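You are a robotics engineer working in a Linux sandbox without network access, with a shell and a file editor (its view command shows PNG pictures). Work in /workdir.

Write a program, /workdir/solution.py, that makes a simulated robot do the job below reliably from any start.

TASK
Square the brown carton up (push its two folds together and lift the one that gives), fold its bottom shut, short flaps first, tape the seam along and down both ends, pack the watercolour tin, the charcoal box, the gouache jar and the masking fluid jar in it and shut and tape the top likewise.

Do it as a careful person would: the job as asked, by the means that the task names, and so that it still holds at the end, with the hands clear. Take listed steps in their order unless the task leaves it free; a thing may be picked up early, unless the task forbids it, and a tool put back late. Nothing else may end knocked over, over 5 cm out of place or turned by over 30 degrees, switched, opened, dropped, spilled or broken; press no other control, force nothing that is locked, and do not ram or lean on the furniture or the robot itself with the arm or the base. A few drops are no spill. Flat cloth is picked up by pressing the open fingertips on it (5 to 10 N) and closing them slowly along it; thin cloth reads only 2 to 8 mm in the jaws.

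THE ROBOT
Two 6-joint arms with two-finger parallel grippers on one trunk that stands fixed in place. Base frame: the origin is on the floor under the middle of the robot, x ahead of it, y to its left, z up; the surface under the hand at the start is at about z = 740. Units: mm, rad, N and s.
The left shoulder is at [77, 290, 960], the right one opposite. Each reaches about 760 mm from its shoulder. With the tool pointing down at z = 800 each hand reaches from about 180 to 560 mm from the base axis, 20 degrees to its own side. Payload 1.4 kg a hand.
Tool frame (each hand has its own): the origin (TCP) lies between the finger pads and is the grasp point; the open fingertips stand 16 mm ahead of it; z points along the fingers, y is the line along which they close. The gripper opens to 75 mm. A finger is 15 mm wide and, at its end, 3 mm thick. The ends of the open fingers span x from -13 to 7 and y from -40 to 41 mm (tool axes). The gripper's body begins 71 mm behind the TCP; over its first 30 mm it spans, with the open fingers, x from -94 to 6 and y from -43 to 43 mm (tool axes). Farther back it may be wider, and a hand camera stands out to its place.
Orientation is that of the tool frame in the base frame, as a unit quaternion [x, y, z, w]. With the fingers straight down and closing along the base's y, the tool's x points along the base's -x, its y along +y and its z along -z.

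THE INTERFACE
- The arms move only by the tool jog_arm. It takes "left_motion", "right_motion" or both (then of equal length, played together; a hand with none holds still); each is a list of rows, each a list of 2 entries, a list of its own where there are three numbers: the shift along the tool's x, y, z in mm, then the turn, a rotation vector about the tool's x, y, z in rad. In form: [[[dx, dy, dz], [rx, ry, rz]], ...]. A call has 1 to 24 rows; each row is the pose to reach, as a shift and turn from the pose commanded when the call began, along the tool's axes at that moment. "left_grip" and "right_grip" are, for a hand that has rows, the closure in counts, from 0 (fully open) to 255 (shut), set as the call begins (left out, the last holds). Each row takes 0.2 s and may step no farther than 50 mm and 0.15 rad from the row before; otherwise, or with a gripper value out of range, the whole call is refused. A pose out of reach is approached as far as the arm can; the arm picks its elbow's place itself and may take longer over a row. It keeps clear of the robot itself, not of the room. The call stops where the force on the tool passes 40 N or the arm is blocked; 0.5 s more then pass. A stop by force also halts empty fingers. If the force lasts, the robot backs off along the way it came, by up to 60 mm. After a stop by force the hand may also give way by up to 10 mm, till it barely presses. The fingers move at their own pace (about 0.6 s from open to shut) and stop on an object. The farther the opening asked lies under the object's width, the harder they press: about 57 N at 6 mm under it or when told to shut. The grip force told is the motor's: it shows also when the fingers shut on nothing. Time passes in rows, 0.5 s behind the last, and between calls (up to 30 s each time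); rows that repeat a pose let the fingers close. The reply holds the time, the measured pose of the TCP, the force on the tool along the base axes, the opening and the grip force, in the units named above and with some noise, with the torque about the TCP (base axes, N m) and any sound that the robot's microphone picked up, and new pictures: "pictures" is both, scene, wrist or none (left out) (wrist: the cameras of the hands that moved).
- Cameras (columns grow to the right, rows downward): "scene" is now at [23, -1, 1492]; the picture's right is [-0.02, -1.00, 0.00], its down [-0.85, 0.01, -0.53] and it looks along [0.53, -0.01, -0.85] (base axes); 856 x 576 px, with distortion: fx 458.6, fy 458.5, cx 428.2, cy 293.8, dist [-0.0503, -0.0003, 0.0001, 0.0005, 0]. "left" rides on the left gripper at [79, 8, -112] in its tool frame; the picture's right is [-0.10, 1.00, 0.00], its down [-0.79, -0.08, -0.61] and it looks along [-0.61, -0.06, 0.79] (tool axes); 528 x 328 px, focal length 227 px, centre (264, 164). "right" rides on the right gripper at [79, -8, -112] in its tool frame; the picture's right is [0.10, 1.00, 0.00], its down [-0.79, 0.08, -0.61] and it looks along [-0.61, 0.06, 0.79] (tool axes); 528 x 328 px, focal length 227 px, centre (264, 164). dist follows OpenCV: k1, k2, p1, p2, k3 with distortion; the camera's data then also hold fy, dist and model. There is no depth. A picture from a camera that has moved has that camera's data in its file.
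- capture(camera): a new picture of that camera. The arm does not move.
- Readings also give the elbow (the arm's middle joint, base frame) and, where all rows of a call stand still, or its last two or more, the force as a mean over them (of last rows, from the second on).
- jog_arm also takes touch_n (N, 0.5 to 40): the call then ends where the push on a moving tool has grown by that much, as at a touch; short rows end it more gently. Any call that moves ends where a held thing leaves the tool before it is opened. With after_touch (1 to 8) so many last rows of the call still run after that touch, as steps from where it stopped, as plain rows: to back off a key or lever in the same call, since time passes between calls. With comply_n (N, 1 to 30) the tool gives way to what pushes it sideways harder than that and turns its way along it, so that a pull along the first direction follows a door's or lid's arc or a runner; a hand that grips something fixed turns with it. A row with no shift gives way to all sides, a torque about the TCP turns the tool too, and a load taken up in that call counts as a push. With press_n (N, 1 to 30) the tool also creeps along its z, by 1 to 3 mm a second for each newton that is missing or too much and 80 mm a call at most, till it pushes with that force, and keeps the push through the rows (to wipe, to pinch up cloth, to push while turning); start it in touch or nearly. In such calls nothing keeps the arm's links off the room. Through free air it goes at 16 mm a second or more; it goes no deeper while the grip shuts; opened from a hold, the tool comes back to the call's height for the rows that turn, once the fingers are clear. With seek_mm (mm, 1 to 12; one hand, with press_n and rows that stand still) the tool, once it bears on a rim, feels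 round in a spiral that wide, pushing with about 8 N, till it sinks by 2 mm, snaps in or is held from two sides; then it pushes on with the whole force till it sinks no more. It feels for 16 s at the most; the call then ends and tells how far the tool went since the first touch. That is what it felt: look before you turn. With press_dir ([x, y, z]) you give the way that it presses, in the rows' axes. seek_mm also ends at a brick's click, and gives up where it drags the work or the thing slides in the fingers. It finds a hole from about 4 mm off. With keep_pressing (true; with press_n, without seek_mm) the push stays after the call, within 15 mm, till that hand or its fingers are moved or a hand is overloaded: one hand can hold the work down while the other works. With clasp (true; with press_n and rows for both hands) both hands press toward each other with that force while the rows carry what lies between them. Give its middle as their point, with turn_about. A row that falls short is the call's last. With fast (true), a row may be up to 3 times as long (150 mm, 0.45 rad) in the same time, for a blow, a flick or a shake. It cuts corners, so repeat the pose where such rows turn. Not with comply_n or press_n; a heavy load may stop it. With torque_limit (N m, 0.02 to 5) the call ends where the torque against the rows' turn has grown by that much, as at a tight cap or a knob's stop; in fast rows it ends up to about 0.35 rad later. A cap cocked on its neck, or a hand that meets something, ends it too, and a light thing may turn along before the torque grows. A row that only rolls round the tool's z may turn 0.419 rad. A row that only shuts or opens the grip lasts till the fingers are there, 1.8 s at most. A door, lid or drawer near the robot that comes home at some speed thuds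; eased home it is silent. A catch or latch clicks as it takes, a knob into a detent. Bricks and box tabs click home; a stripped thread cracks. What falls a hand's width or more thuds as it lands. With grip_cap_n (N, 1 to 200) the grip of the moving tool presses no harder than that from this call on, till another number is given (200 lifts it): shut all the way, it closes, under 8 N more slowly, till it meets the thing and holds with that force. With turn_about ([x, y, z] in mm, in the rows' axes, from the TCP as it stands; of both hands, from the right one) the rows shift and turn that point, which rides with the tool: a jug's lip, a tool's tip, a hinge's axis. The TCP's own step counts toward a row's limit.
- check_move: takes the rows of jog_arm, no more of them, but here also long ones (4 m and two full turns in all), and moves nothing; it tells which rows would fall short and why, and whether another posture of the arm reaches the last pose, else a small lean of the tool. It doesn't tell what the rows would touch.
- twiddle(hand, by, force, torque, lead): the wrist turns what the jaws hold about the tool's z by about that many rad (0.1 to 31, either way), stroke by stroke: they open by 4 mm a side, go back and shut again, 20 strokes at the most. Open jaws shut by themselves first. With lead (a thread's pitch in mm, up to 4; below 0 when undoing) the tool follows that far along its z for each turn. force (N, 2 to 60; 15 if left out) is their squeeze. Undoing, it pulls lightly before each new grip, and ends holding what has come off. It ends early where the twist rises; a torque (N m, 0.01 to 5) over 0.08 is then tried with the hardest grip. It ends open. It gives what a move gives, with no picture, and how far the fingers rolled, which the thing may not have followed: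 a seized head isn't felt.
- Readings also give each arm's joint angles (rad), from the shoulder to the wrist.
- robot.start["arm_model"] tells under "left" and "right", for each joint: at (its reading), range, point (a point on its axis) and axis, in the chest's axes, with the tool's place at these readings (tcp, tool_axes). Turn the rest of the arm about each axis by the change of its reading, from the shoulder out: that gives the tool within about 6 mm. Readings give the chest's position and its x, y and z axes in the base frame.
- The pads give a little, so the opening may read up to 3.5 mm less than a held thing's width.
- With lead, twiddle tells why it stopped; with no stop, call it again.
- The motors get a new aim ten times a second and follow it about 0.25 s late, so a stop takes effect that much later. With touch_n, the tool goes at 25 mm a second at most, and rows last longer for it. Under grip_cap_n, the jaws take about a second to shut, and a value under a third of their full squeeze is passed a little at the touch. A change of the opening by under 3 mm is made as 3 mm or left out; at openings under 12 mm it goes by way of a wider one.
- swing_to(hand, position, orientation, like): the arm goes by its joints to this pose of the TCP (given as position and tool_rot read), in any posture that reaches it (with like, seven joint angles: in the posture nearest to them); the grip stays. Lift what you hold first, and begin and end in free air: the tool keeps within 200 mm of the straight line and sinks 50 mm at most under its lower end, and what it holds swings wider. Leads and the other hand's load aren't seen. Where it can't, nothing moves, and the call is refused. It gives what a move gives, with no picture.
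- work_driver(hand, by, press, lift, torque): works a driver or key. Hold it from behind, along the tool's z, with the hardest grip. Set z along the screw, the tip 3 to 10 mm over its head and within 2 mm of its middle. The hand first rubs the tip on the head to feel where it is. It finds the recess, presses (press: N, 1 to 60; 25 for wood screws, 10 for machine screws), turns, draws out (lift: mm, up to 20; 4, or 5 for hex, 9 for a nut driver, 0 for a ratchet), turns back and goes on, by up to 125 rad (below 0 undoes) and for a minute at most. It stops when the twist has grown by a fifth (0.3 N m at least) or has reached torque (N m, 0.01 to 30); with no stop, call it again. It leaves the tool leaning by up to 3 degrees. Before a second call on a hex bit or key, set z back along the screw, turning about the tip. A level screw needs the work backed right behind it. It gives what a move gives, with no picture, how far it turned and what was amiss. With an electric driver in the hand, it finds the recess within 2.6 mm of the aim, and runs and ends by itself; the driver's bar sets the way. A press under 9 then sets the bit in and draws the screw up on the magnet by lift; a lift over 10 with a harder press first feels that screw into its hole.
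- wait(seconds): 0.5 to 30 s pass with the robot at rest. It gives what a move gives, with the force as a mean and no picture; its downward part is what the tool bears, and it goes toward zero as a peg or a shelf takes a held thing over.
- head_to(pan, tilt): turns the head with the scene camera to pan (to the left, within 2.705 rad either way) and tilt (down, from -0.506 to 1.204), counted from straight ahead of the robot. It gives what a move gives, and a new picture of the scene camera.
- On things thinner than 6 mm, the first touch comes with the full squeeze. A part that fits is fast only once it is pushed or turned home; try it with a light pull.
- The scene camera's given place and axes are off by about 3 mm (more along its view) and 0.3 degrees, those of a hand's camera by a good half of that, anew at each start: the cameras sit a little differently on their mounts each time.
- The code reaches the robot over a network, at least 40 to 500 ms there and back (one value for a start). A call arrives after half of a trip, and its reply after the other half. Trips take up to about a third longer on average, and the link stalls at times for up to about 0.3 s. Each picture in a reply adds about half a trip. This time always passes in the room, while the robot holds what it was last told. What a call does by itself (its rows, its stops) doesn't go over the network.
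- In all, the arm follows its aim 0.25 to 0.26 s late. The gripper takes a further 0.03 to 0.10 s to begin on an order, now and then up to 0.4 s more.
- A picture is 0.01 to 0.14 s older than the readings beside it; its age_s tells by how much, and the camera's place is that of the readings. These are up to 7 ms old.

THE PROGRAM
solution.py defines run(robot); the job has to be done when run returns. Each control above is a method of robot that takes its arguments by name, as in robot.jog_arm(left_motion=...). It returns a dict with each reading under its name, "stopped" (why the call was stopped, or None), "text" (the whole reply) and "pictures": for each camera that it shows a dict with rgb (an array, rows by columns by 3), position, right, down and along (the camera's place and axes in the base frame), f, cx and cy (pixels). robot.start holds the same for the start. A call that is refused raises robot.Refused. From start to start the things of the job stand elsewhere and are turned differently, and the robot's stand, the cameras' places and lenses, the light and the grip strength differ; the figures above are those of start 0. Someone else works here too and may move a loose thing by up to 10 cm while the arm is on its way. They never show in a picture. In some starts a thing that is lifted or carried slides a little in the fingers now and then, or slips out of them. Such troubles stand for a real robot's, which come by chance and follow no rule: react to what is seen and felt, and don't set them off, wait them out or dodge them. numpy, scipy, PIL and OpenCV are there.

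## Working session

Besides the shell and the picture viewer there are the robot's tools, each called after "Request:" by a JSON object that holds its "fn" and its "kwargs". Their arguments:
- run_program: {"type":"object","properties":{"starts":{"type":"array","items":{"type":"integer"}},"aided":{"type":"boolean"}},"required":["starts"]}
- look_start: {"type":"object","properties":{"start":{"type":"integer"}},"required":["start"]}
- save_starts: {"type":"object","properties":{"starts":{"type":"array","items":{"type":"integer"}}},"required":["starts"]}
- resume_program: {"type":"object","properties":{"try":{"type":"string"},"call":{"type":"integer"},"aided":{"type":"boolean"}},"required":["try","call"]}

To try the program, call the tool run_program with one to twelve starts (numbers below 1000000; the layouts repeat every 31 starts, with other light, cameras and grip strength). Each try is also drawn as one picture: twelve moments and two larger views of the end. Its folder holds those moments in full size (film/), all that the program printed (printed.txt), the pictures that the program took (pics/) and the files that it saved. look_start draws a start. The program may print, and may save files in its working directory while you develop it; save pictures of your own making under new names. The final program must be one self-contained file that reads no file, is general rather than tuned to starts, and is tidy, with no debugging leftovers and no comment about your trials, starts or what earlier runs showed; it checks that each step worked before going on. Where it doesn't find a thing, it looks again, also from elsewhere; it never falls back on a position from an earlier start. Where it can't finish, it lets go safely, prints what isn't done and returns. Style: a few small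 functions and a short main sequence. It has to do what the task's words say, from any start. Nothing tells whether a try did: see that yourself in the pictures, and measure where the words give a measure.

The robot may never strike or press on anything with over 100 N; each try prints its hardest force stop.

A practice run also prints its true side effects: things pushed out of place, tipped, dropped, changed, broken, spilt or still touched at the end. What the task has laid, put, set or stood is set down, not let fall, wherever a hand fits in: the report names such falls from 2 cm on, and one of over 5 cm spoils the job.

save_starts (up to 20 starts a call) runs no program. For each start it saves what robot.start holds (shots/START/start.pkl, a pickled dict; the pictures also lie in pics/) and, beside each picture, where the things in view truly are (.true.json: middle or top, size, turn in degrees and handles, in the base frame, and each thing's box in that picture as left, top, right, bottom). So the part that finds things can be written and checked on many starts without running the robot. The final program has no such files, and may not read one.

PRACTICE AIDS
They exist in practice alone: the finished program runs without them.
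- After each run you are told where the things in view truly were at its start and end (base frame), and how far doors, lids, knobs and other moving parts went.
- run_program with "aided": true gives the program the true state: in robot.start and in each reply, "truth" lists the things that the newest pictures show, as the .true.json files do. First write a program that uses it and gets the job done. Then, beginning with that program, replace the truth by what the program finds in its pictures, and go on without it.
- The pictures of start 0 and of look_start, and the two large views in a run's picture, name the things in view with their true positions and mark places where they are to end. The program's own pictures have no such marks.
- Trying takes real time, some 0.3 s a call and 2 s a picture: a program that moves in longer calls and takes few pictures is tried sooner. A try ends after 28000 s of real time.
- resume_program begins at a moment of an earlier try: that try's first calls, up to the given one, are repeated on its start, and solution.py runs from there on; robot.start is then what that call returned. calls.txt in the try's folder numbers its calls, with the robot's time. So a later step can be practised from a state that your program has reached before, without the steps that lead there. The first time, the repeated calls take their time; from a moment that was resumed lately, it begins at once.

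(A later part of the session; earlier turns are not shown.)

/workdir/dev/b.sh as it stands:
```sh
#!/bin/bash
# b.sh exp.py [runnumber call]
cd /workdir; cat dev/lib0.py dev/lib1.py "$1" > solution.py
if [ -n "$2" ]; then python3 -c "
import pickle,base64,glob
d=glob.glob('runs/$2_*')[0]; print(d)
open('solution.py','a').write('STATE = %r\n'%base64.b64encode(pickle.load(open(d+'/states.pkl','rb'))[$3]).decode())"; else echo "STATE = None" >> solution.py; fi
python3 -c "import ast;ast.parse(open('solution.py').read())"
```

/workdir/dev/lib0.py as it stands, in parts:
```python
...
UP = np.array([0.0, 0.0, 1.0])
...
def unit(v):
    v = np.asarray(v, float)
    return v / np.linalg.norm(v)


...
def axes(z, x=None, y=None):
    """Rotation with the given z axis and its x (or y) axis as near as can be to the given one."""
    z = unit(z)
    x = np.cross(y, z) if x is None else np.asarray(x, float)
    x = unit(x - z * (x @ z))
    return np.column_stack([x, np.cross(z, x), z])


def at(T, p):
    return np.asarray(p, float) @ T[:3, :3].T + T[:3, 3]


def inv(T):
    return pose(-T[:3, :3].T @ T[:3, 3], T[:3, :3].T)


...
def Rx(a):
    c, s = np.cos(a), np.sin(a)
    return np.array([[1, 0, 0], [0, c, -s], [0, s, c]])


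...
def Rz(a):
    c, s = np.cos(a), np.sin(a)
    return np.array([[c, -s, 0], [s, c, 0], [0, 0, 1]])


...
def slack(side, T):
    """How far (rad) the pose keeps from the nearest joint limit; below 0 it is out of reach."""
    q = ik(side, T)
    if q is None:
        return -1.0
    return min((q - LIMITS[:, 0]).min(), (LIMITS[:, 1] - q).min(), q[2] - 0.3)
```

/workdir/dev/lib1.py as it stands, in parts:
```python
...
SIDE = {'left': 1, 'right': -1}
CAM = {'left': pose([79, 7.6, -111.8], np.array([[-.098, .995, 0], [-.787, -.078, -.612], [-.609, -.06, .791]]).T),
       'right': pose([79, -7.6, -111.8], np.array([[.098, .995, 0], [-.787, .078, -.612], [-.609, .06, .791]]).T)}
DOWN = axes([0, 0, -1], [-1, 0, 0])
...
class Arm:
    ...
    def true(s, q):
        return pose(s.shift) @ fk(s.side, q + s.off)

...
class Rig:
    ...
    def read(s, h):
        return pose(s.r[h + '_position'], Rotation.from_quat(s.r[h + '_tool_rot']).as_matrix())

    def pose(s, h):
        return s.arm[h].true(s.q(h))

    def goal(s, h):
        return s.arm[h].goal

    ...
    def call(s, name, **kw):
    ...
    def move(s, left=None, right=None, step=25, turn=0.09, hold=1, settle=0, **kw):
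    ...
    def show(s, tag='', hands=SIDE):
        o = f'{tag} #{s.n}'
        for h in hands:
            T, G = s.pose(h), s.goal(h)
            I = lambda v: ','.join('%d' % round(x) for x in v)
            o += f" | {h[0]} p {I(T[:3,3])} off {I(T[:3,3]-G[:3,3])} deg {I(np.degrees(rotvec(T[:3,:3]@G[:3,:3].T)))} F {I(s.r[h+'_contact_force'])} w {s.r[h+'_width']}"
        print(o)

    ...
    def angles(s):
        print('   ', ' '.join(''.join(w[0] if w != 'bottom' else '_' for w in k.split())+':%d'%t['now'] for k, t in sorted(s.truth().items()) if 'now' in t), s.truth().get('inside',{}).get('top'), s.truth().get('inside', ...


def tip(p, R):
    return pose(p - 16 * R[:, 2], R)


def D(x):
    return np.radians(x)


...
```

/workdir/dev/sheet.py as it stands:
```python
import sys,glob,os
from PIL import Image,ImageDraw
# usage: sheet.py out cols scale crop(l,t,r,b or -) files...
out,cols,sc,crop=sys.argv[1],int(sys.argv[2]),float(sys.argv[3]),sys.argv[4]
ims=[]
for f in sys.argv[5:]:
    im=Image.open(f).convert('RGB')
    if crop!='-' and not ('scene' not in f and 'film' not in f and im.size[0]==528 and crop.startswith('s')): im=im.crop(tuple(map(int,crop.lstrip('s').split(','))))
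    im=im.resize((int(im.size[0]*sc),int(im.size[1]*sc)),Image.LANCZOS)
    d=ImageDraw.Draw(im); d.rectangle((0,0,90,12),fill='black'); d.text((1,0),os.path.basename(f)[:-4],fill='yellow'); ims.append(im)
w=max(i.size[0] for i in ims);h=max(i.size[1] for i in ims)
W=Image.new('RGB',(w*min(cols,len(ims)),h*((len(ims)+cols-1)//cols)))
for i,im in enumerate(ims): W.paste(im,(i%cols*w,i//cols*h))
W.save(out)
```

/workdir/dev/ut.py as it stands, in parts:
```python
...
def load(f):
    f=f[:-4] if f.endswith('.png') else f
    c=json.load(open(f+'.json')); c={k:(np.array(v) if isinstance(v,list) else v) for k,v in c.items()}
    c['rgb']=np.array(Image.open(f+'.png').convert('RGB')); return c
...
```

View /workdir/dev/a.png

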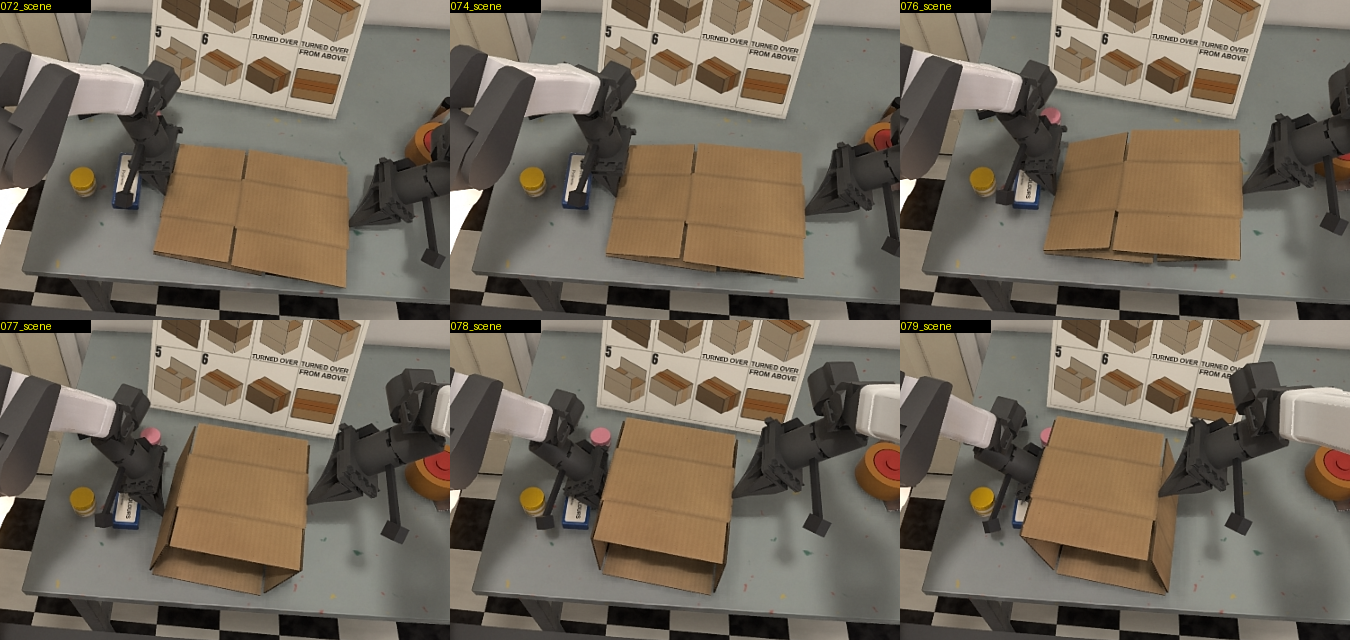

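```bash
cd /workdir/dev; tail -12 ../runs/014_start1/calls.txt; cat dry.py
cat > e7.py <<'EOF'

def frame(g):
    t = g.things['brown carton']
    yaw=np.radians(t['yaw']); a=-np.array([np.cos(yaw),np.sin(yaw),0]); b=np.array([-np.sin(yaw),np.cos(yaw),0])
    return np.array([*t['centre'][:2],740.]),a,b

def main(g):
    g.call('capture',camera='scene')
    O,a,b=frame(g)
    def tilt(al,be): return axes(a*np.tan(np.radians(al))+b*np.tan(np.radians(be))-UP,y=a)
    RR=g.goal('right')[:3,:3]
    for h in SIDE: g.arm[h].push=None
    B=O-100*a+3*UP
    def arc(an,r=141,o=0,back=0):
        c,s=np.cos(D(an)),np.sin(D(an)); return B+r*(-c*a+s*UP)+o*(-s*a-c*UP)+back*a
    g.move(left=[pose(25*a+30*UP)@g.goal('left'),pose(100*a+180*UP)@g.goal('left')],right=[tip(arc(70,165),RR)],pictures='scene'); g.angles()
    R=tilt(10,0)
    for top in (130,150,170):
        n=g.things['left wall']['now']
        O,a,b=frame(g); B=O-100*a+3*UP
        g.move(right=[tip(arc(n,140,0,-25)+40*UP,tilt(30,0)),tip(arc(n,135,0,-15),tilt(30,0))],step=15)
        g.move(right=[tip(arc(x,135,0,-3),tilt(30,0)) for x in np.arange(n,top+1,5)],step=15,pictures='scene'); g.show(top); g.angles()
        g.move(right=[tip(arc(x,135,0,-3),tilt(30,0)) for x in np.arange(top,60,-10)]+[tip(arc(60,170),tilt(30,0))],step=15,pictures='scene'); g.show(top); g.angles()
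        break
EOF
./b.sh dev/e7.py 014 63
```

```text
55 85.2 s jog_arm
56 86.8 s jog_arm
57 88.6 s jog_arm
58 90.6 s jog_arm
59 92.7 s jog_arm
60 94.9 s jog_arm
61 97.1 s jog_arm
62 99.1 s jog_arm
63 101.2 s jog_arm
64 104.0 s jog_arm
65 110.0 s wait
66 110.3 s capture
# kinematic dry run of solution.py: dry.py START
import sys,pickle,json; sys.path.insert(0,'/workdir/dev')
from lib0 import *
class R:
    def __init__(s,n):
        s.start=pickle.load(open(f'/workdir/shots/{n}/start.pkl','rb')); T={}
        for c in ['scene','left','right']:
            for t in json.load(open(f'/workdir/shots/{n}/pics/000_{c}.true.json'))['things']: T[t['name']]=t
        s.start['truth']=list(T.values())
    def __getattr__(s,k): return lambda **kw: s.start
import io,contextlib,os
os.chdir('/tmp'); G={}; exec(open('/workdir/solution.py').read(),G)
with contextlib.redirect_stdout(io.StringIO() if len(sys.argv)<3 else sys.stdout): G['run'](R(int(sys.argv[1])))
print('dry ok')
runs/014_start1
```

```bash
cd /workdir/dev; cat > e7.py <<'EOF'

def frame(g):
    t = g.things['brown carton']
    yaw=np.radians(t['yaw']); a=-np.array([np.cos(yaw),np.sin(yaw),0]); b=np.array([-np.sin(yaw),np.cos(yaw),0])
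    return np.array([*t['centre'][:2],740.]),a,b

def main(g):
    O,a,b=frame(g)
    def tilt(al,be): return axes(a*np.tan(np.radians(al))+b*np.tan(np.radians(be))-UP,y=a)
    RR=g.goal('right')[:3,:3]
    for h in SIDE: g.arm[h].push=None
    B=O-100*a+3*UP
    def arc(an,r=141,o=0,back=0):
        c,s=np.cos(D(an)),np.sin(D(an)); return B+r*(-c*a+s*UP)+o*(-s*a-c*UP)+back*a
    g.move(right=tip(arc(124,122,4),RR),step=10,pictures='scene'); g.show(124); g.angles()
    g.move(left=[pose(40*a+30*UP)@g.goal('left'),pose(130*a+180*UP)@g.goal('left')],pictures='scene'); g.angles()
    g.move(right=[tip(arc(x,118,4),RR) for x in (130,140,150)],step=15,pictures='scene'); g.show(150); g.angles()
    g.move(right=[tip(arc(x,122,4),RR) for x in range(140,60,-10)],step=20,pictures='scene'); g.show('back'); g.angles()
    g.call('wait',seconds=10); g.call('capture',camera='scene'); g.angles()
    g.call('wait',seconds=30); g.call('capture',camera='scene'); g.angles()
EOF
./b.sh dev/e7.py 014 63
```

```text
runs/014_start1
```

Request:
{"fn": "resume_program", "kwargs": {"try": "014_start1", "call": 63, "aided": true}}

```text
start 1: the program ran to its end; ended at 156 s after 8 calls; force stops 0; side effects: kit carton right is still touched; kit carton back is still touched; picture: runs/015_start1/film.png
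truly, at the start (base frame, mm): brown carton middle [402.0, -53.0, 742.0], turned -97.0 degrees; watercolour tin middle [436.0, 133.0, 751.0], turned 90.0 degrees; brown carton inside top [358.0, -48.0, 813.0], turned -97.0 degrees; charcoal box middle [624.0, 222.0, 753.0], turned 26.0 degrees; gouache jar middle [421.0, 218.0, 761.0], turned 131.0 degrees; masking fluid jar middle [577.0, 105.0, 761.0], turned -72.0 degrees; brown carton back bottom flap middle [300.0, -182.0, 751.0], turned to 0.0 degrees (shut 90.0, open 0.0); brown carton front bottom flap middle [317.0, -43.0, 742.0], turned to 0.0 degrees (shut 90.0, open 0.0); brown carton left bottom flap middle [324.0, -14.0, 748.0], turned to 0.0 degrees (shut 90.0, open 0.0); brown carton back wall middle [386.0, -192.0, 751.0], turned to 178.0 degrees (shut 90.0, open 0.0); brown carton left wall middle [406.0, -23.0, 748.0], turned to 2.0 degrees (shut 90.0, open 0.0); brown carton left top flap middle [488.0, -33.0, 748.0], turned to 0.0 degrees (shut 90.0, open 0.0); brown carton back top flap middle [472.0, -202.0, 751.0], turned to 0.0 degrees (shut 90.0, open 0.0); brown carton front top flap middle [488.0, -63.0, 742.0], turned to 0.0 degrees (shut 90.0, open 0.0)
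truly, at the end (base frame, mm): brown carton middle [401.0, -52.0, 742.0], turned -97.0 degrees; watercolour tin middle [437.0, 135.0, 751.0], turned 90.0 degrees; charcoal box middle [624.0, 222.0, 753.0], turned 26.0 degrees; gouache jar middle [421.0, 218.0, 761.0], turned 131.0 degrees; masking fluid jar middle [577.0, 105.0, 761.0], turned -72.0 degrees; brown carton right wall middle [388.0, -169.0, 812.0], turned to 77.1 degrees (shut 90.0, open 0.0); brown carton back wall middle [398.0, -83.0, 882.0], turned to 102.9 degrees (shut 90.0, open 0.0); brown carton right bottom flap middle [306.0, -159.0, 811.0], turned to -0.0 degrees (shut 90.0, open 0.0); brown carton right top flap middle [470.0, -178.0, 811.0], turned to -0.0 degrees (shut 90.0, open 0.0); brown carton back bottom flap middle [312.0, -73.0, 882.0], turned to 0.0 degrees (shut 90.0, open 0.0); brown carton back top flap middle [484.0, -93.0, 882.0], turned to -0.2 degrees (shut 90.0, open 0.0); brown carton left wall middle [411.0, 33.0, 812.0], turned to 77.1 degrees (shut 90.0, open 0.0); brown carton left top flap middle [493.0, 23.0, 812.0], turned to 1.0 degrees (shut 90.0, open 0.0); brown carton left bottom flap middle [329.0, 43.0, 812.0], turned to 0.0 degrees (shut 90.0, open 0.0); brown carton front bottom flap middle [316.0, -42.0, 742.0], turned to 0.1 degrees (shut 90.0, open 0.0); red tape gun middle [504.0, -489.0, 769.0], turned 9.0 degrees
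truly, parts that move: brown carton back bottom flap turns from 90 (shut) to 0 (open) degrees: 0 at the start, 0 to 0 on the way, 0 at the end; brown carton front bottom flap turns from 90 (shut) to 0 (open) degrees: 0 at the start, 0 to 0.1 on the way, 0.1 at the end; brown carton left bottom flap turns from 90 (shut) to 0 (open) degrees: 0 at the start, 0 to 0 on the way, 0 at the end; brown carton back wall turns from 90 (shut) to 0 (open) degrees: 178 at the start, 45 to 178 on the way, 102.9 at the end; brown carton left wall turns from 90 (shut) to 0 (open) degrees: 2 at the start, 2 to 135 on the way, 77.1 at the end; brown carton left top flap turns from 90 (shut) to 0 (open) degrees: 0 at the start, 0 to 4 on the way, 1 at the end; brown carton back top flap turns from 90 (shut) to 0 (open) degrees: 0 at the start, -0.2 to 0 on the way, -0.2 at the end; brown carton front top flap turns from 90 (shut) to 0 (open) degrees: 0 at the start, 0 to 0 on the way, 0 at the end
124 #64 | l p 421,66,755 off 2,5,-1 deg 1,0,1 F 0,2,1 w 0.0 | r p 403,-86,873 off 4,5,15 deg 3,-1,0 F -1,0,5 w 0.0
    b_f:0 btf:0 bw:55 f_f:0 l_f:0 ltf:4 lw:124 r_f:0 rtf:0 rw:124 [358.0, -47.0, 818.0] -98.0
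    b_f:0 btf:0 bw:56 f_f:0 l_f:0 ltf:1 lw:123 r_f:0 rtf:0 rw:123 [358.0, -44.0, 813.0] -98.0
150 #66 | l p 435,189,935 off 0,-1,-1 deg 0,0,0 F 0,-1,-1 w 0.0 | r p 410,-45,851 off 7,11,34 deg 6,-1,1 F -2,-4,12 w 0.0
    b_f:0 btf:0 bw:45 f_f:0 l_f:0 ltf:1 lw:135 r_f:0 rtf:0 rw:135 [364.0, -27.0, 813.0] -98.0
back #67 | l p 435,190,935 off 0,-1,0 deg 0,0,0 F 0,-1,-1 w 0.0 | r p 389,-194,889 off 4,7,20 deg 5,-1,-1 F 0,-1,8 w 0.0
    b_f:0 btf:0 bw:101 f_f:0 l_f:0 ltf:1 lw:78 r_f:0 rtf:0 rw:78 [357.0, -49.0, 813.0] -96.0
    b_f:0 btf:0 bw:102 f_f:0 l_f:0 ltf:1 lw:77 r_f:0 rtf:0 rw:77 [357.0, -49.0, 813.0] -96.0
    b_f:0 btf:0 bw:102 f_f:0 l_f:0 ltf:1 lw:77 r_f:0 rtf:0 rw:77 [357.0, -47.0, 813.0] -97.0
```

```bash
cd /workdir/dev; cat > e7.py <<'EOF'

def frame(g):
    t = g.things['brown carton']
    yaw=np.radians(t['yaw']); a=-np.array([np.cos(yaw),np.sin(yaw),0]); b=np.array([-np.sin(yaw),np.cos(yaw),0])
    return np.array([*t['centre'][:2],740.]),a,b

def main(g):
    O,a,b=frame(g)
    P=g.pose('right')
    for d in ((10,10),(20,20),(30,35),(45,50),(60,65),(80,90)):
        g.move(right=pose(-a*d[0]+UP*d[1])@P,step=15,pictures='scene'); g.show(d); g.angles()
    g.call('wait',seconds=20); g.call('capture',camera='scene'); g.angles()
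EOF
./b.sh dev/e7.py 015 66
```

```text
runs/015_start1
```

Request:
{"fn": "resume_program", "kwargs": {"try": "015_start1", "call": 66, "aided": true}}

```text
start 1: the program ran to its end; ended at 140 s after 8 calls; force stops 0; side effects: none; picture: runs/016_start1/film.png
truly, at the start (base frame, mm): brown carton middle [402.0, -53.0, 742.0], turned -97.0 degrees; watercolour tin middle [436.0, 133.0, 751.0], turned 90.0 degrees; brown carton inside top [358.0, -48.0, 813.0], turned -97.0 degrees; charcoal box middle [624.0, 222.0, 753.0], turned 26.0 degrees; gouache jar middle [421.0, 218.0, 761.0], turned 131.0 degrees; masking fluid jar middle [577.0, 105.0, 761.0], turned -72.0 degrees; brown carton back bottom flap middle [300.0, -182.0, 751.0], turned to 0.0 degrees (shut 90.0, open 0.0); brown carton front bottom flap middle [317.0, -43.0, 742.0], turned to 0.0 degrees (shut 90.0, open 0.0); brown carton left bottom flap middle [324.0, -14.0, 748.0], turned to 0.0 degrees (shut 90.0, open 0.0); brown carton back wall middle [386.0, -192.0, 751.0], turned to 178.0 degrees (shut 90.0, open 0.0); brown carton left wall middle [406.0, -23.0, 748.0], turned to 2.0 degrees (shut 90.0, open 0.0); brown carton left top flap middle [488.0, -33.0, 748.0], turned to 0.0 degrees (shut 90.0, open 0.0); brown carton back top flap middle [472.0, -202.0, 751.0], turned to 0.0 degrees (shut 90.0, open 0.0); brown carton front top flap middle [488.0, -63.0, 742.0], turned to 0.0 degrees (shut 90.0, open 0.0)
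truly, at the end (base frame, mm): brown carton middle [411.0, -23.0, 742.0], turned -97.0 degrees; watercolour tin middle [437.0, 135.0, 751.0], turned 90.0 degrees; charcoal box middle [624.0, 222.0, 753.0], turned 26.0 degrees; gouache jar middle [421.0, 218.0, 761.0], turned 131.0 degrees; masking fluid jar middle [577.0, 105.0, 761.0], turned -72.0 degrees; brown carton back wall middle [409.0, -34.0, 885.0], turned to 94.8 degrees (shut 90.0, open 0.0); brown carton right wall middle [397.0, -129.0, 813.0], turned to 85.2 degrees (shut 90.0, open 0.0); brown carton back bottom flap middle [323.0, -23.0, 885.0], turned to 0.0 degrees (shut 90.0, open 0.0); brown carton back top flap middle [495.0, -45.0, 885.0], turned to -0.2 degrees (shut 90.0, open 0.0); brown carton right bottom flap middle [315.0, -119.0, 813.0], turned to -0.0 degrees (shut 90.0, open 0.0); brown carton right top flap middle [479.0, -140.0, 813.0], turned to -0.0 degrees (shut 90.0, open 0.0); brown carton left wall middle [423.0, 73.0, 814.0], turned to 85.2 degrees (shut 90.0, open 0.0); brown carton left bottom flap middle [341.0, 83.0, 814.0], turned to 0.0 degrees (shut 90.0, open 0.0); brown carton left top flap middle [504.0, 62.0, 814.0], turned to 1.1 degrees (shut 90.0, open 0.0); brown carton front bottom flap middle [325.0, -12.0, 742.0], turned to 0.1 degrees (shut 90.0, open 0.0); carton leaflet middle [750.0, -93.0, 873.0], turned -99.0 degrees
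truly, parts that move: brown carton back bottom flap turns from 90 (shut) to 0 (open) degrees: 0 at the start, 0 to 0 on the way, 0 at the end; brown carton front bottom flap turns from 90 (shut) to 0 (open) degrees: 0 at the start, 0 to 0.1 on the way, 0.1 at the end; brown carton left bottom flap turns from 90 (shut) to 0 (open) degrees: 0 at the start, 0 to 0 on the way, 0 at the end; brown carton back wall turns from 90 (shut) to 0 (open) degrees: 178 at the start, 45 to 178 on the way, 94.8 at the end; brown carton left wall turns from 90 (shut) to 0 (open) degrees: 2 at the start, 2 to 135 on the way, 85.2 at the end; brown carton left top flap turns from 90 (shut) to 0 (open) degrees: 0 at the start, 0 to 4 on the way, 1.1 at the end; brown carton back top flap turns from 90 (shut) to 0 (open) degrees: 0 at the start, -0.2 to 0 on the way, -0.2 at the end; brown carton front top flap turns from 90 (shut) to 0 (open) degrees: 0 at the start, 0 to 0 on the way, 0 at the end
(10, 10) #67 | l p 435,189,935 off 0,-1,-1 deg 0,1,0 F 0,-1,-1 w 0.0 | r p 413,-54,865 off 5,2,3 deg 1,-1,0 F 1,0,-1 w 0.0
    b_f:0 btf:0 bw:51 f_f:0 l_f:0 ltf:1 lw:128 r_f:0 rtf:0 rw:128 [367.0, -23.0, 813.0] -97.0
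(20, 20) #68 | l p 435,190,935 off 0,-1,0 deg 0,0,0 F 0,0,-2 w 0.0 | r p 413,-63,874 off 6,2,3 deg 0,-1,0 F 2,0,0 w 0.0
    b_f:0 btf:0 bw:57 f_f:0 l_f:0 ltf:1 lw:122 r_f:0 rtf:0 rw:122 None None
(30, 35) #69 | l p 435,190,935 off 0,-1,0 deg 0,0,0 F 0,-1,-1 w 0.0 | r p 408,-76,885 off 2,-1,-2 deg 0,0,-1 F 0,0,-1 w 0.0
    b_f:0 btf:0 bw:65 f_f:0 l_f:0 ltf:1 lw:114 r_f:0 rtf:0 rw:114 None None
(45, 50) #70 | l p 435,190,935 off 0,-1,0 deg 0,0,0 F -1,0,-1 w 0.0 | r p 404,-91,898 off 0,-2,-3 deg 0,0,0 F 0,-1,-1 w 0.0
    b_f:0 btf:0 bw:92 f_f:0 l_f:0 ltf:1 lw:87 r_f:0 rtf:0 rw:87 None None
(60, 65) #71 | l p 435,190,935 off 0,-1,0 deg 0,0,0 F 0,-1,-1 w 0.0 | r p 401,-105,914 off 0,0,-3 deg 0,0,0 F 0,0,-2 w 0.0
    b_f:0 btf:0 bw:94 f_f:0 l_f:0 ltf:1 lw:85 r_f:0 rtf:0 rw:85 None None
(80, 90) #72 | l p 436,190,936 off 0,0,0 deg 0,0,0 F 0,-1,-1 w 0.0 | r p 399,-126,939 off 0,-1,-3 deg 0,0,0 F 0,1,-2 w 0.0
    b_f:0 btf:0 bw:94 f_f:0 l_f:0 ltf:1 lw:85 r_f:0 rtf:0 rw:85 None None
    b_f:0 btf:0 bw:94 f_f:0 l_f:0 ltf:1 lw:85 r_f:0 rtf:0 rw:85 None None
```

```bash
cd /workdir/dev
cat > s1.py <<'EOF'
from ut import *
ROL=np.array([141.5,-50.5,0])
def grip(gam,flip,gx=-75):
    g=np.radians(gam)
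    z=np.array([np.sin(g),0,-np.cos(g)])
    return pose([gx,-17,-4],axes(z,x=[-1,0,0] if not flip else [1,0,0]))
def gunpose(p,t,th):
    # t travel dir; th: direction of 'down' in gun frame
    n=-UP; th=np.radians(th)
    gx=np.cos(th)*n+np.sin(th)*t; gy=np.sin(th)*n-np.cos(th)*t
    R=np.column_stack([gx,gy,np.cross(gx,gy)])
    return pose(p-R@ROL,R)
def ev(gam,flip,psi,c,ths=(10,-10,-35)):
    t=np.array([np.cos(np.radians(psi)),np.sin(np.radians(psi)),0]); G=grip(gam,flip); out=[]
    for top in (841,911):
        C=np.array([*c,top])
        for s,z,th in ((-112,-45,ths[0]),(-112,12,ths[0]),(0,12,ths[1]),(112,12,ths[1]),(112,-50,ths[2])):
            T=gunpose(C+s*t+z*UP,t,th)@G
            sl=slack(-1,T)
            w=at(T,[-44,0,-166])
            if w[0]<210 and abs(w[1])<220: sl=min(sl,(w[0]-210)/200)
            out.append(sl)
    return min(out)
if __name__=='__main__':
  for flip in (0,1):
    for gam in (-30,-15,0,15,30,45,60):
        row=[]
        for psi in range(0,360,15):
            b=max((ev(gam,flip,psi,(x,y)),x,y) for x in (400,450,500) for y in (-200,-100,0,100))
            if b[0]>0: row.append(f'{psi}:{b[0]:.2f}@{b[1]},{b[2]}')
        print(flip,gam,' '.join(row))
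EOF
python3 s1.py
```

```text
0 -30 
0 -15 
0 0 
0 15 
0 30 
0 45 
0 60 
1 -30 
1 -15 105:0.02@500,100 120:0.19@500,100 135:0.31@500,100 150:0.15@500,100
1 0 60:0.22@500,-200 75:0.34@500,-100 90:0.52@500,-200 105:0.55@500,0 120:0.68@500,100 135:0.72@500,100 150:0.42@500,0
1 15 75:0.37@500,-200 90:0.54@500,-200 105:0.74@500,-200 120:0.84@500,-100 135:0.70@500,0
1 30 90:0.48@450,-200 105:0.67@500,-200 120:0.55@500,-100
1 45 105:0.28@450,-200
1 60 
```

```bash
cd /workdir/dev; cat > s2.py <<'EOF'
from s1 import *
def things(n):
    T={}
    for f in glob.glob(f'/workdir/shots/{n}/pics/000_*.true.json'):
        for t in json.load(open(f))['things']: T[t['name']]=t
    return T
guns=[things(n).get('red tape gun') for n in range(31)]
guns=[g for g in guns if g]
print(len(guns),[(int(g['centre'][0]),int(g['centre'][1]),int(g['yaw'])) for g in guns])
for flip in (0,1):
  for gam in (-30,-15,0,15,30,45):
    for be in (-30,0,30):
      sl=[]
      for g in guns:
        T=pose(g['centre'],Rz(np.radians(g['yaw'])))@pose([0,-17,0])@pose(R=Rx(np.radians(be)))@pose([0,17,0])@grip(gam,flip,-50 if flip else -75)
        sl.append(slack(-1,T))
      print(flip,gam,be,np.percentile(sl,[0,25,50,100]))
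EOF
python3 s2.py; ls ../runs/00[4-9]*/pics | head -80
```

```text
10 [(445, -637, 3), (561, -521, 2), (475, -470, 10), (553, -535, 26), (416, -566, 10), (461, -617, -3), (483, -509, 15), (408, -454, 0), (486, -451, 28), (444, -459, 1)]
0 -30 -30 [-1.   -0.71  0.31  0.64]
0 -30 0 [-1.   -1.   -0.54  0.28]
0 -30 30 [-1.   -1.   -1.   -0.09]
0 -15 -30 [-1.    0.74  0.81  0.97]
0 -15 0 [-1.   -1.    0.35  0.62]
0 -15 30 [-1.  -1.  -1.   0.2]
0 0 -30 [0.84 1.04 1.08 1.15]
0 0 0 [-1.    0.48  0.68  0.94]
0 0 30 [-1.   -1.   -1.    0.48]
0 15 -30 [0.62 0.85 0.93 1.18]
0 15 0 [0.57 0.83 0.92 1.08]
0 15 30 [-1.   -1.    0.1   0.77]
0 30 -30 [0.37 0.66 0.75 1.13]
0 30 0 [0.63 0.89 1.04 1.24]
0 30 30 [-1.    0.35  0.47  0.82]
0 45 -30 [0.2  0.53 0.65 0.93]
0 45 0 [0.42 0.81 0.82 1.09]
0 45 30 [-1.    0.59  0.63  0.69]
1 -30 -30 [-1.06 -0.98 -0.75 -0.41]
1 -30 0 [-1.   -1.   -0.68 -0.29]
1 -30 30 [-1.   -1.   -1.   -0.29]
1 -15 -30 [-0.91 -0.77 -0.51 -0.19]
1 -15 0 [-1.   -0.58 -0.42 -0.16]
1 -15 30 [-1.   -1.   -1.   -0.17]
1 0 -30 [-0.7  -0.58 -0.32 -0.04]
1 0 0 [-0.52 -0.46 -0.25 -0.02]
1 0 30 [-1.   -1.   -0.25  0.05]
1 15 -30 [-0.51 -0.42 -0.18  0.06]
1 15 0 [-0.48 -0.39 -0.19  0.04]
1 15 30 [-1.   -0.28 -0.14  0.12]
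1 30 -30 [-0.36 -0.3  -0.09  0.12]
1 30 0 [-0.48 -0.35 -0.17  0.07]
1 30 30 [-1.   -0.35 -0.2   0.14]
1 45 -30 [-0.3  -0.22 -0.06  0.14]
1 45 0 [-0.53 -0.38 -0.2   0.08]
1 45 30 [-0.69 -0.41 -0.21  0.12]
../runs/004_start13/pics:
000_left.json
000_left.png
000_right.json
000_right.png
000_scene.json
000_scene.png
003_scene.json
003_scene.png
004_scene.json
004_scene.png
005_scene.json
005_scene.png
006_scene.json
006_scene.png
007_scene.json
007_scene.png

../runs/005_start13/pics:
000_left.json
000_left.png
000_right.json
000_right.png
000_scene.json
000_scene.png
003_right.json
003_right.png
007_right.json
007_right.png
008_right.json
008_right.png
009_right.json
009_right.png
013_right.json
013_right.png
014_right.json
014_right.png
016_right.json
016_right.png
017_right.json
017_right.png
020_right.json
020_right.png

../runs/006_start19/pics:
000_left.json
000_left.png
000_right.json
000_right.png
000_scene.json
000_scene.png
002_left.json
002_left.png
002_right.json
002_right.png
002_scene.json
002_scene.png
007_left.json
007_left.png
007_right.json
007_right.png
007_scene.json
007_scene.png
008_right.json
008_right.png
008_scene.json
008_scene.png
009_scene.json
009_scene.png
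010_scene.json
010_scene.png
011_scene.json
011_scene.png
012_scene.json
012_scene.png
013_scene.json
013_scene.png
014_scene.json
014_scene.png
017_scene.json
```

```bash
cd /workdir/dev; rm -f *.png; python3 sheet.py a.png 3 1.0 - ../runs/005_start13/pics/0{07,08,09,13,14,16}_right.png
```

```text
(no output)
```

View /workdir/dev/a.png

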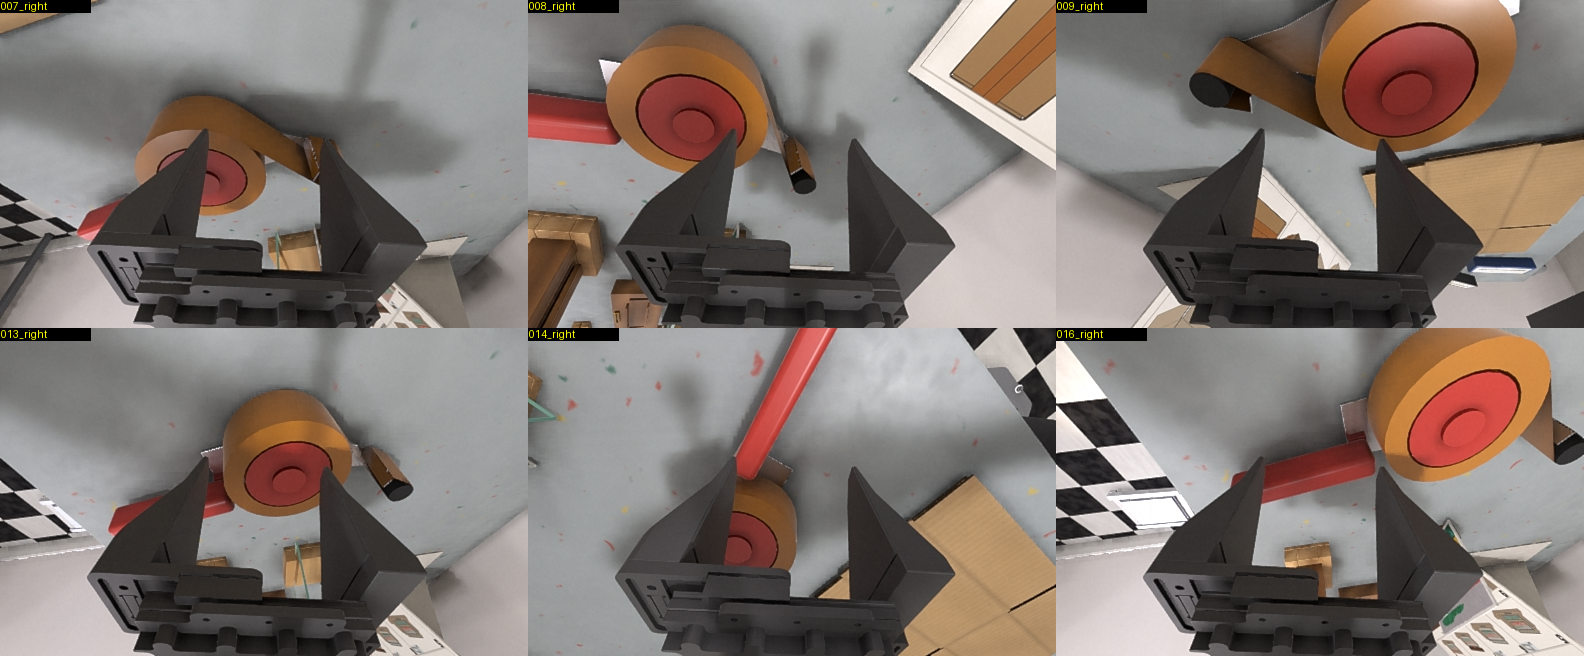

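```bash
cd /workdir/dev; cat > g0.py <<'EOF'

ROL=np.array([141.5,-50.5,0])
def hold_at(gam,flip,gx):
    g=D(gam)
    return pose([gx,-17,-4],axes([np.sin(g),0,-np.cos(g)],x=[1 if flip else -1,0,0]))
def gunpose(p,t,th):
    n=-UP; th=D(th)
    gx=np.cos(th)*n+np.sin(th)*t; gy=np.sin(th)*n-np.cos(th)*t
    R=np.column_stack([gx,gy,np.cross(gx,gy)])
    return pose(p-R@ROL,R)
def up(T,d): return pose([0,0,d])@T
def gun(g):
    t=g.things['red tape gun']; print('   gun',t); return pose(t['centre'],Rz(D(t['yaw'])))
def look(p,eye,side):
    # tool pose whose camera at eye looks at p
    z=unit(np.array(p,float)-eye); x=unit(np.cross(z,UP)); 
    return pose(eye,np.column_stack([x,np.cross(z,x),z]))@inv(CAM[side])
EOF
cat > e8.py <<'EOF'

def main(g):
    g.call('head_to',pan=-0.5,tilt=0.9)
    G=gun(g); H=hold_at(0,0,-72)
    g.move(right=[up(G@H,150)],left=pose([330,250,1000],DOWN),step=45,turn=.14)
    g.move(right=up(G@H,40),settle=1,pictures='wrist'); g.show('above',['right'])
    g.move(right=G@H,settle=1,step=15); g.show('at',['right'])
    g.grip('right',0,pictures='both'); g.show('grip',['right']); gun(g)
    g.arm['right'].load=(3*UP,at(inv(H),[20,0,0]))
    g.move(right=up(G@H,40),step=15,pictures='scene',hold=3); g.show('lift',['right']); gun(g); print(g.r['right_moment'])
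    G2=pose([450,-420,769],Rz(D(70)))
    g.move(right=up(G2@H,40),pictures='scene',hold=3); g.show('turned',['right']); gun(g)
    g.move(right=up(G2@H,3),step=15)
    g.arm['right'].load=None
    g.move(right=G2@H,step=15); g.grip('right',75)
    g.move(right=up(G2@H,70),pictures='scene'); G=gun(g)
    H=hold_at(15,1,-48)
    mid=pose([400,-480,880],Rz(D(-20))@DOWN)
    g.move(right=[mid,up(G@H,70)],step=45,turn=.14)
    g.move(right=up(G@H,40),settle=1); g.move(right=G@H,settle=1,step=15); g.show('at',['right'])
    g.grip('right',0,pictures='both'); g.show('grip',['right']); G=gun(g)
    g.mem['H']=H=inv(G)@g.pose('right'); print(H)
    g.arm['right'].load=(3*UP,at(inv(H),[20,0,0]))
    g.move(right=up(G@H,150),pictures='scene',hold=3); g.show('lift',['right']); gun(g); print(g.r['right_moment'])
    g.call('head_to',pan=-0.2,tilt=0.9)
    g.move(right=gunpose(np.array([450,-250,850.]),np.array([0,1.,0]),-10)@H,left=look([450,-250,850],np.array([480,100,950.]),'left'),pictures='both',hold=3); g.show('upright'); gun(g); print(g.r['right_moment'])
EOF
cat g0.py e8.py > x.py; ./b.sh dev/x.py; python3 - <<'EOF'
import re
s=open('/workdir/dev/dry.py').read()
if 'tape gun' not in s:
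    s=s.replace("s.start['truth']=list(T.values())","T.setdefault('red tape gun',dict(name='red tape gun',centre=[504,-489,769],yaw=9)); s.start['truth']=list(T.values())")
    open('/workdir/dev/dry.py','w').write(s)
EOF
python3 dry.py 1 v | grep -E "ERR|ok"
```

```text
ERR right out of reach [ 453.  -509.8  839.7] [-0.7  0.6  1.8  0.7  1.4  2.1]
dry ok
```

Request:
{"fn": "run_program", "kwargs": {"starts": [1], "aided": true}}

```text
start 1: the program crashed; ended at 2 s after 1 calls; force stops 0; side effects: none; picture: runs/017_start1/film.png
truly, at the start (base frame, mm): brown carton middle [402.0, -53.0, 742.0], turned -97.0 degrees; watercolour tin middle [436.0, 133.0, 751.0], turned 90.0 degrees; brown carton inside top [358.0, -48.0, 813.0], turned -97.0 degrees; charcoal box middle [624.0, 222.0, 753.0], turned 26.0 degrees; gouache jar middle [421.0, 218.0, 761.0], turned 131.0 degrees; masking fluid jar middle [577.0, 105.0, 761.0], turned -72.0 degrees; brown carton back bottom flap middle [300.0, -182.0, 751.0], turned to 0.0 degrees (shut 90.0, open 0.0); brown carton front bottom flap middle [317.0, -43.0, 742.0], turned to 0.0 degrees (shut 90.0, open 0.0); brown carton left bottom flap middle [324.0, -14.0, 748.0], turned to 0.0 degrees (shut 90.0, open 0.0); brown carton back wall middle [386.0, -192.0, 751.0], turned to 178.0 degrees (shut 90.0, open 0.0); brown carton left wall middle [406.0, -23.0, 748.0], turned to 2.0 degrees (shut 90.0, open 0.0); brown carton left top flap middle [488.0, -33.0, 748.0], turned to 0.0 degrees (shut 90.0, open 0.0); brown carton back top flap middle [472.0, -202.0, 751.0], turned to 0.0 degrees (shut 90.0, open 0.0); brown carton front top flap middle [488.0, -63.0, 742.0], turned to 0.0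 degrees (shut 90.0, open 0.0)
truly, at the end (base frame, mm): brown carton middle [402.0, -53.0, 742.0], turned -97.0 degrees; watercolour tin middle [436.0, 133.0, 751.0], turned 90.0 degrees; brown carton inside top [358.0, -48.0, 813.0], turned -97.0 degrees; charcoal box middle [624.0, 222.0, 753.0], turned 26.0 degrees; gouache jar middle [421.0, 218.0, 761.0], turned 131.0 degrees; masking fluid jar middle [577.0, 105.0, 761.0], turned -72.0 degrees; brown carton back bottom flap middle [300.0, -182.0, 751.0], turned to 0.0 degrees (shut 90.0, open 0.0); brown carton front bottom flap middle [317.0, -43.0, 742.0], turned to 0.0 degrees (shut 90.0, open 0.0); brown carton left bottom flap middle [324.0, -14.0, 748.0], turned to 0.0 degrees (shut 90.0, open 0.0); brown carton back wall middle [386.0, -192.0, 751.0], turned to 178.0 degrees (shut 90.0, open 0.0); brown carton left wall middle [406.0, -23.0, 748.0], turned to 2.0 degrees (shut 90.0, open 0.0); brown carton left top flap middle [488.0, -33.0, 748.0], turned to 0.0 degrees (shut 90.0, open 0.0); brown carton back top flap middle [472.0, -202.0, 751.0], turned to 0.0 degrees (shut 90.0, open 0.0); brown carton front top flap middle [488.0, -63.0, 742.0], turned to 0.0 degrees (shut 90.0, open 0.0)
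truly, parts that move: brown carton back bottom flap turns from 90 (shut) to 0 (open) degrees: 0 at the start, 0 to 0 on the way, 0 at the end; brown carton front bottom flap turns from 90 (shut) to 0 (open) degrees: 0 at the start, 0 to 0 on the way, 0 at the end; brown carton left bottom flap turns from 90 (shut) to 0 (open) degrees: 0 at the start, 0 to 0 on the way, 0 at the end; brown carton back wall turns from 90 (shut) to 0 (open) degrees: 178 at the start, 178 to 178 on the way, 178 at the end; brown carton left wall turns from 90 (shut) to 0 (open) degrees: 2 at the start, 2 to 2 on the way, 2 at the end; brown carton left top flap turns from 90 (shut) to 0 (open) degrees: 0 at the start, 0 to 0 on the way, 0 at the end; brown carton back top flap turns from 90 (shut) to 0 (open) degrees: 0 at the start, 0 to 0 on the way, 0 at the end; brown carton front top flap turns from 90 (shut) to 0 (open) degrees: 0 at the start, 0 to 0 on the way, 0 at the end
Traceback (most recent call last):
  File "solution.py", line 312, in run
    main(g)
    ~~~~^^^
  File "solution.py", line 337, in main
    G=gun(g); H=hold_at(0,0,-72)
  File "solution.py", line 329, in gun
    t=g.things['red tape gun']; print('   gun',t); return pose(t['centre'],Rz(D(t['yaw'])))
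      ~~~~~~~~^^^^^^^^^^^^^^^^
KeyError: 'red tape gun'
```

```bash
cd /workdir/dev; sed -i "s/^    g.call('head_to',pan=-0.5,tilt=0.9)/    g.call('head_to',pan=-0.5,tilt=0.9); g.things.setdefault('red tape gun',dict(centre=[504,-489,769],yaw=9))/" e8.py; cat g0.py e8.py > x.py; ./b.sh dev/x.py
```

```text
(no output)
```

Request:
{"fn": "run_program", "kwargs": {"starts": [1], "aided": true}}

```text
start 1: the program ran to its end; ended at 47 s after 22 calls; force stops 0; side effects: kit gun is still touched; picture: runs/018_start1/film.png
truly, at the start (base frame, mm): brown carton middle [402.0, -53.0, 742.0], turned -97.0 degrees; watercolour tin middle [436.0, 133.0, 751.0], turned 90.0 degrees; brown carton inside top [358.0, -48.0, 813.0], turned -97.0 degrees; charcoal box middle [624.0, 222.0, 753.0], turned 26.0 degrees; gouache jar middle [421.0, 218.0, 761.0], turned 131.0 degrees; masking fluid jar middle [577.0, 105.0, 761.0], turned -72.0 degrees; brown carton back bottom flap middle [300.0, -182.0, 751.0], turned to 0.0 degrees (shut 90.0, open 0.0); brown carton front bottom flap middle [317.0, -43.0, 742.0], turned to 0.0 degrees (shut 90.0, open 0.0); brown carton left bottom flap middle [324.0, -14.0, 748.0], turned to 0.0 degrees (shut 90.0, open 0.0); brown carton back wall middle [386.0, -192.0, 751.0], turned to 178.0 degrees (shut 90.0, open 0.0); brown carton left wall middle [406.0, -23.0, 748.0], turned to 2.0 degrees (shut 90.0, open 0.0); brown carton left top flap middle [488.0, -33.0, 748.0], turned to 0.0 degrees (shut 90.0, open 0.0); brown carton back top flap middle [472.0, -202.0, 751.0], turned to 0.0 degrees (shut 90.0, open 0.0); brown carton front top flap middle [488.0, -63.0, 742.0], turned to 0.0 degrees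 (shut 90.0, open 0.0)
truly, at the end (base frame, mm): brown carton middle [402.0, -53.0, 742.0], turned -97.0 degrees; watercolour tin middle [436.0, 133.0, 751.0], turned 90.0 degrees; brown carton inside top [358.0, -48.0, 813.0], turned -97.0 degrees; charcoal box middle [624.0, 222.0, 753.0], turned 26.0 degrees; gouache jar middle [421.0, 218.0, 761.0], turned 131.0 degrees; masking fluid jar middle [577.0, 105.0, 761.0], turned -72.0 degrees; red tape gun middle [439.0, -415.0, 913.0], turned 70.0 degrees; frame side middle [372.0, -704.0, 827.0], turned -90.0 degrees; glazing sheet middle [525.0, -730.0, 808.0], turned -90.0 degrees; brown carton back top flap middle [472.0, -202.0, 751.0], turned to 0.0 degrees (shut 90.0, open 0.0); small picture middle [585.0, -730.0, 808.0], turned -90.0 degrees; wooden holder middle [372.0, -737.0, 753.0], turned -90.0 degrees; brown carton back wall middle [386.0, -192.0, 751.0], turned to 178.0 degrees (shut 90.0, open 0.0); slotted stand middle [557.0, -730.0, 754.0], turned -90.0 degrees; brown carton back bottom flap middle [300.0, -182.0, 751.0], turned to 0.0 degrees (shut 90.0, open 0.0); brown carton left bottom flap middle [324.0, -14.0, 748.0], turned to 0.0 degrees (shut 90.0, open 0.0)
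truly, parts that move: brown carton back bottom flap turns from 90 (shut) to 0 (open) degrees: 0 at the start, 0 to 0 on the way, 0 at the end; brown carton front bottom flap turns from 90 (shut) to 0 (open) degrees: 0 at the start, 0 to 0 on the way, 0 at the end; brown carton left bottom flap turns from 90 (shut) to 0 (open) degrees: 0 at the start, 0 to 0 on the way, 0 at the end; brown carton back wall turns from 90 (shut) to 0 (open) degrees: 178 at the start, 178 to 178 on the way, 178 at the end; brown carton left wall turns from 90 (shut) to 0 (open) degrees: 2 at the start, 2 to 2 on the way, 2 at the end; brown carton left top flap turns from 90 (shut) to 0 (open) degrees: 0 at the start, 0 to 0 on the way, 0 at the end; brown carton back top flap turns from 90 (shut) to 0 (open) degrees: 0 at the start, 0 to 0 on the way, 0 at the end; brown carton front top flap turns from 90 (shut) to 0 (open) degrees: 0 at the start, 0 to 0 on the way, 0 at the end
   gun {'centre': [504, -489, 769], 'yaw': 9}
above #4 | r p 435,-514,803 off -1,3,-2 deg 0,0,0 F 3,-2,-1 w 75.1
at #6 | r p 436,-518,768 off 1,-1,3 deg 0,0,0 F -4,2,1 w 75.1
grip #7 | r p 436,-518,768 off 1,-1,3 deg 0,0,0 F 0,1,1 w 21.8
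   gun {'name': 'red tape gun', 'centre': [504.0, -488.0, 769.0], 'size': [307.0, 125.0, 58.0], 'yaw': 9.0, 'tilt': 0, 'foot_top_z': [740.0, 798.0], 'handles': [[414.0, -520.0, 769.0]]}
lift #8 | r p 431,-516,800 off -5,1,-5 deg 1,1,0 F 0,0,-4 w 21.8
   gun {'name': 'red tape gun', 'centre': [496.0, -486.0, 798.0], 'size': [307.0, 125.0, 58.0], 'yaw': 9.0, 'tilt': 2, 'foot_top_z': [764.0, 832.0], 'handles': [[407.0, -517.0, 801.0]]}
[-0.13, 0.37, -0.02]
turned #9 | r p 439,-491,797 off -2,2,-8 deg 0,0,0 F 3,-1,-4 w 21.8
   gun {'name': 'red tape gun', 'centre': [444.0, -417.0, 797.0], 'size': [307.0, 125.0, 58.0], 'yaw': 70.0, 'tilt': 0, 'foot_top_z': [767.0, 828.0], 'handles': [[428.0, -511.0, 798.0]]}
   gun {'name': 'red tape gun', 'centre': [444.0, -416.0, 769.0], 'size': [307.0, 125.0, 58.0], 'yaw': 70.0, 'tilt': 0, 'foot_top_z': [740.0, 798.0], 'handles': [[429.0, -510.0, 769.0]]}
at #19 | r p 444,-469,767 off 0,-2,2 deg 0,0,0 F -2,1,0 w 74.7
grip #20 | r p 444,-469,768 off 1,-3,3 deg 0,0,-1 F -2,2,0 w 21.8
   gun {'name': 'red tape gun', 'centre': [443.0, -416.0, 769.0], 'size': [307.0, 125.0, 58.0], 'yaw': 70.0, 'tilt': 0, 'foot_top_z': [740.0, 798.0], 'handles': [[427.0, -509.0, 769.0]]}
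[[  1.   -0.    0.3 -49.9]
 [ -0.   -1.    0.  -19.4]
 [  0.3  -0.   -1.   -1.1]
 [  0.    0.    0.    1. ]]
lift #21 | r p 442,-469,914 off -2,1,-4 deg 0,1,0 F -1,0,-4 w 21.8
   gun {'name': 'red tape gun', 'centre': [439.0, -415.0, 913.0], 'size': [307.0, 125.0, 58.0], 'yaw': 70.0, 'tilt': 0, 'foot_top_z': [882.0, 943.0], 'handles': [[422.0, -508.0, 913.0]]}
[-0.31, -0.01, 0.05]
ERR left out of reach [350.5 208.1 987.8] [0.1 0.4 1.4 1.5 1.3 0.3]
```

```bash
cd /workdir/dev; python3 - <<'EOF'
s=open('g0.py').read()
s=s[:s.index('def look')]+'''def look(p,eye,side):
    z=unit(np.array(p,float)-eye); x=unit(np.cross(z,UP))
    Ts=[pose(eye,np.column_stack([x,np.cross(z,x),z])@Rz(D(r)))@inv(CAM[side]) for r in (180,135,225,90,270)]
    return next((T for T in Ts if slack(SIDE[side],T)>.15),Ts[0])
'''
open('g0.py','w').write(s)
EOF
cat > e9.py <<'EOF'

def main(g):
    H=g.mem['H']; Y=np.array([0,1.,0])
    g.arm['right'].load=(4*UP,at(inv(H),[20,0,0]))
    g.call('head_to',pan=-0.3,tilt=0.9)
    def P(y,z,th=-10): return gunpose(np.array([430,y,z]),Y,th)@H
    def st(tag):
        r=at(g.pose('right')@inv(H),ROL); print(tag,g.n,'roller',r,'F',g.r['right_contact_force'],'M',g.r['right_moment'],g.r.get('sound',''),[k for k in g.r if ':' in k or len(k)>25])
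    g.move(right=[up(g.goal('right'),120),P(-230,850)],left=look([430,-200,780],np.array([330,-10,900.]),'left'),pictures='both',hold=3); g.show('upright'); gun(g); st('up')
    g.move(right=P(-230,775),step=15,settle=1); st('near')
    g.move(right=P(-230,752),step=8,hold=3,pictures='scene'); g.call('capture',camera='left'); st('press')
    for y in (-200,-170,-140):
        g.move(right=P(y,752),step=8,hold=2,pictures='scene'); g.call('capture',camera='left'); st(y); print(g.things['brown carton'])
EOF
cat g0.py e9.py > x.py; ./b.sh dev/x.py 018 21
```

```text
runs/018_start1
```

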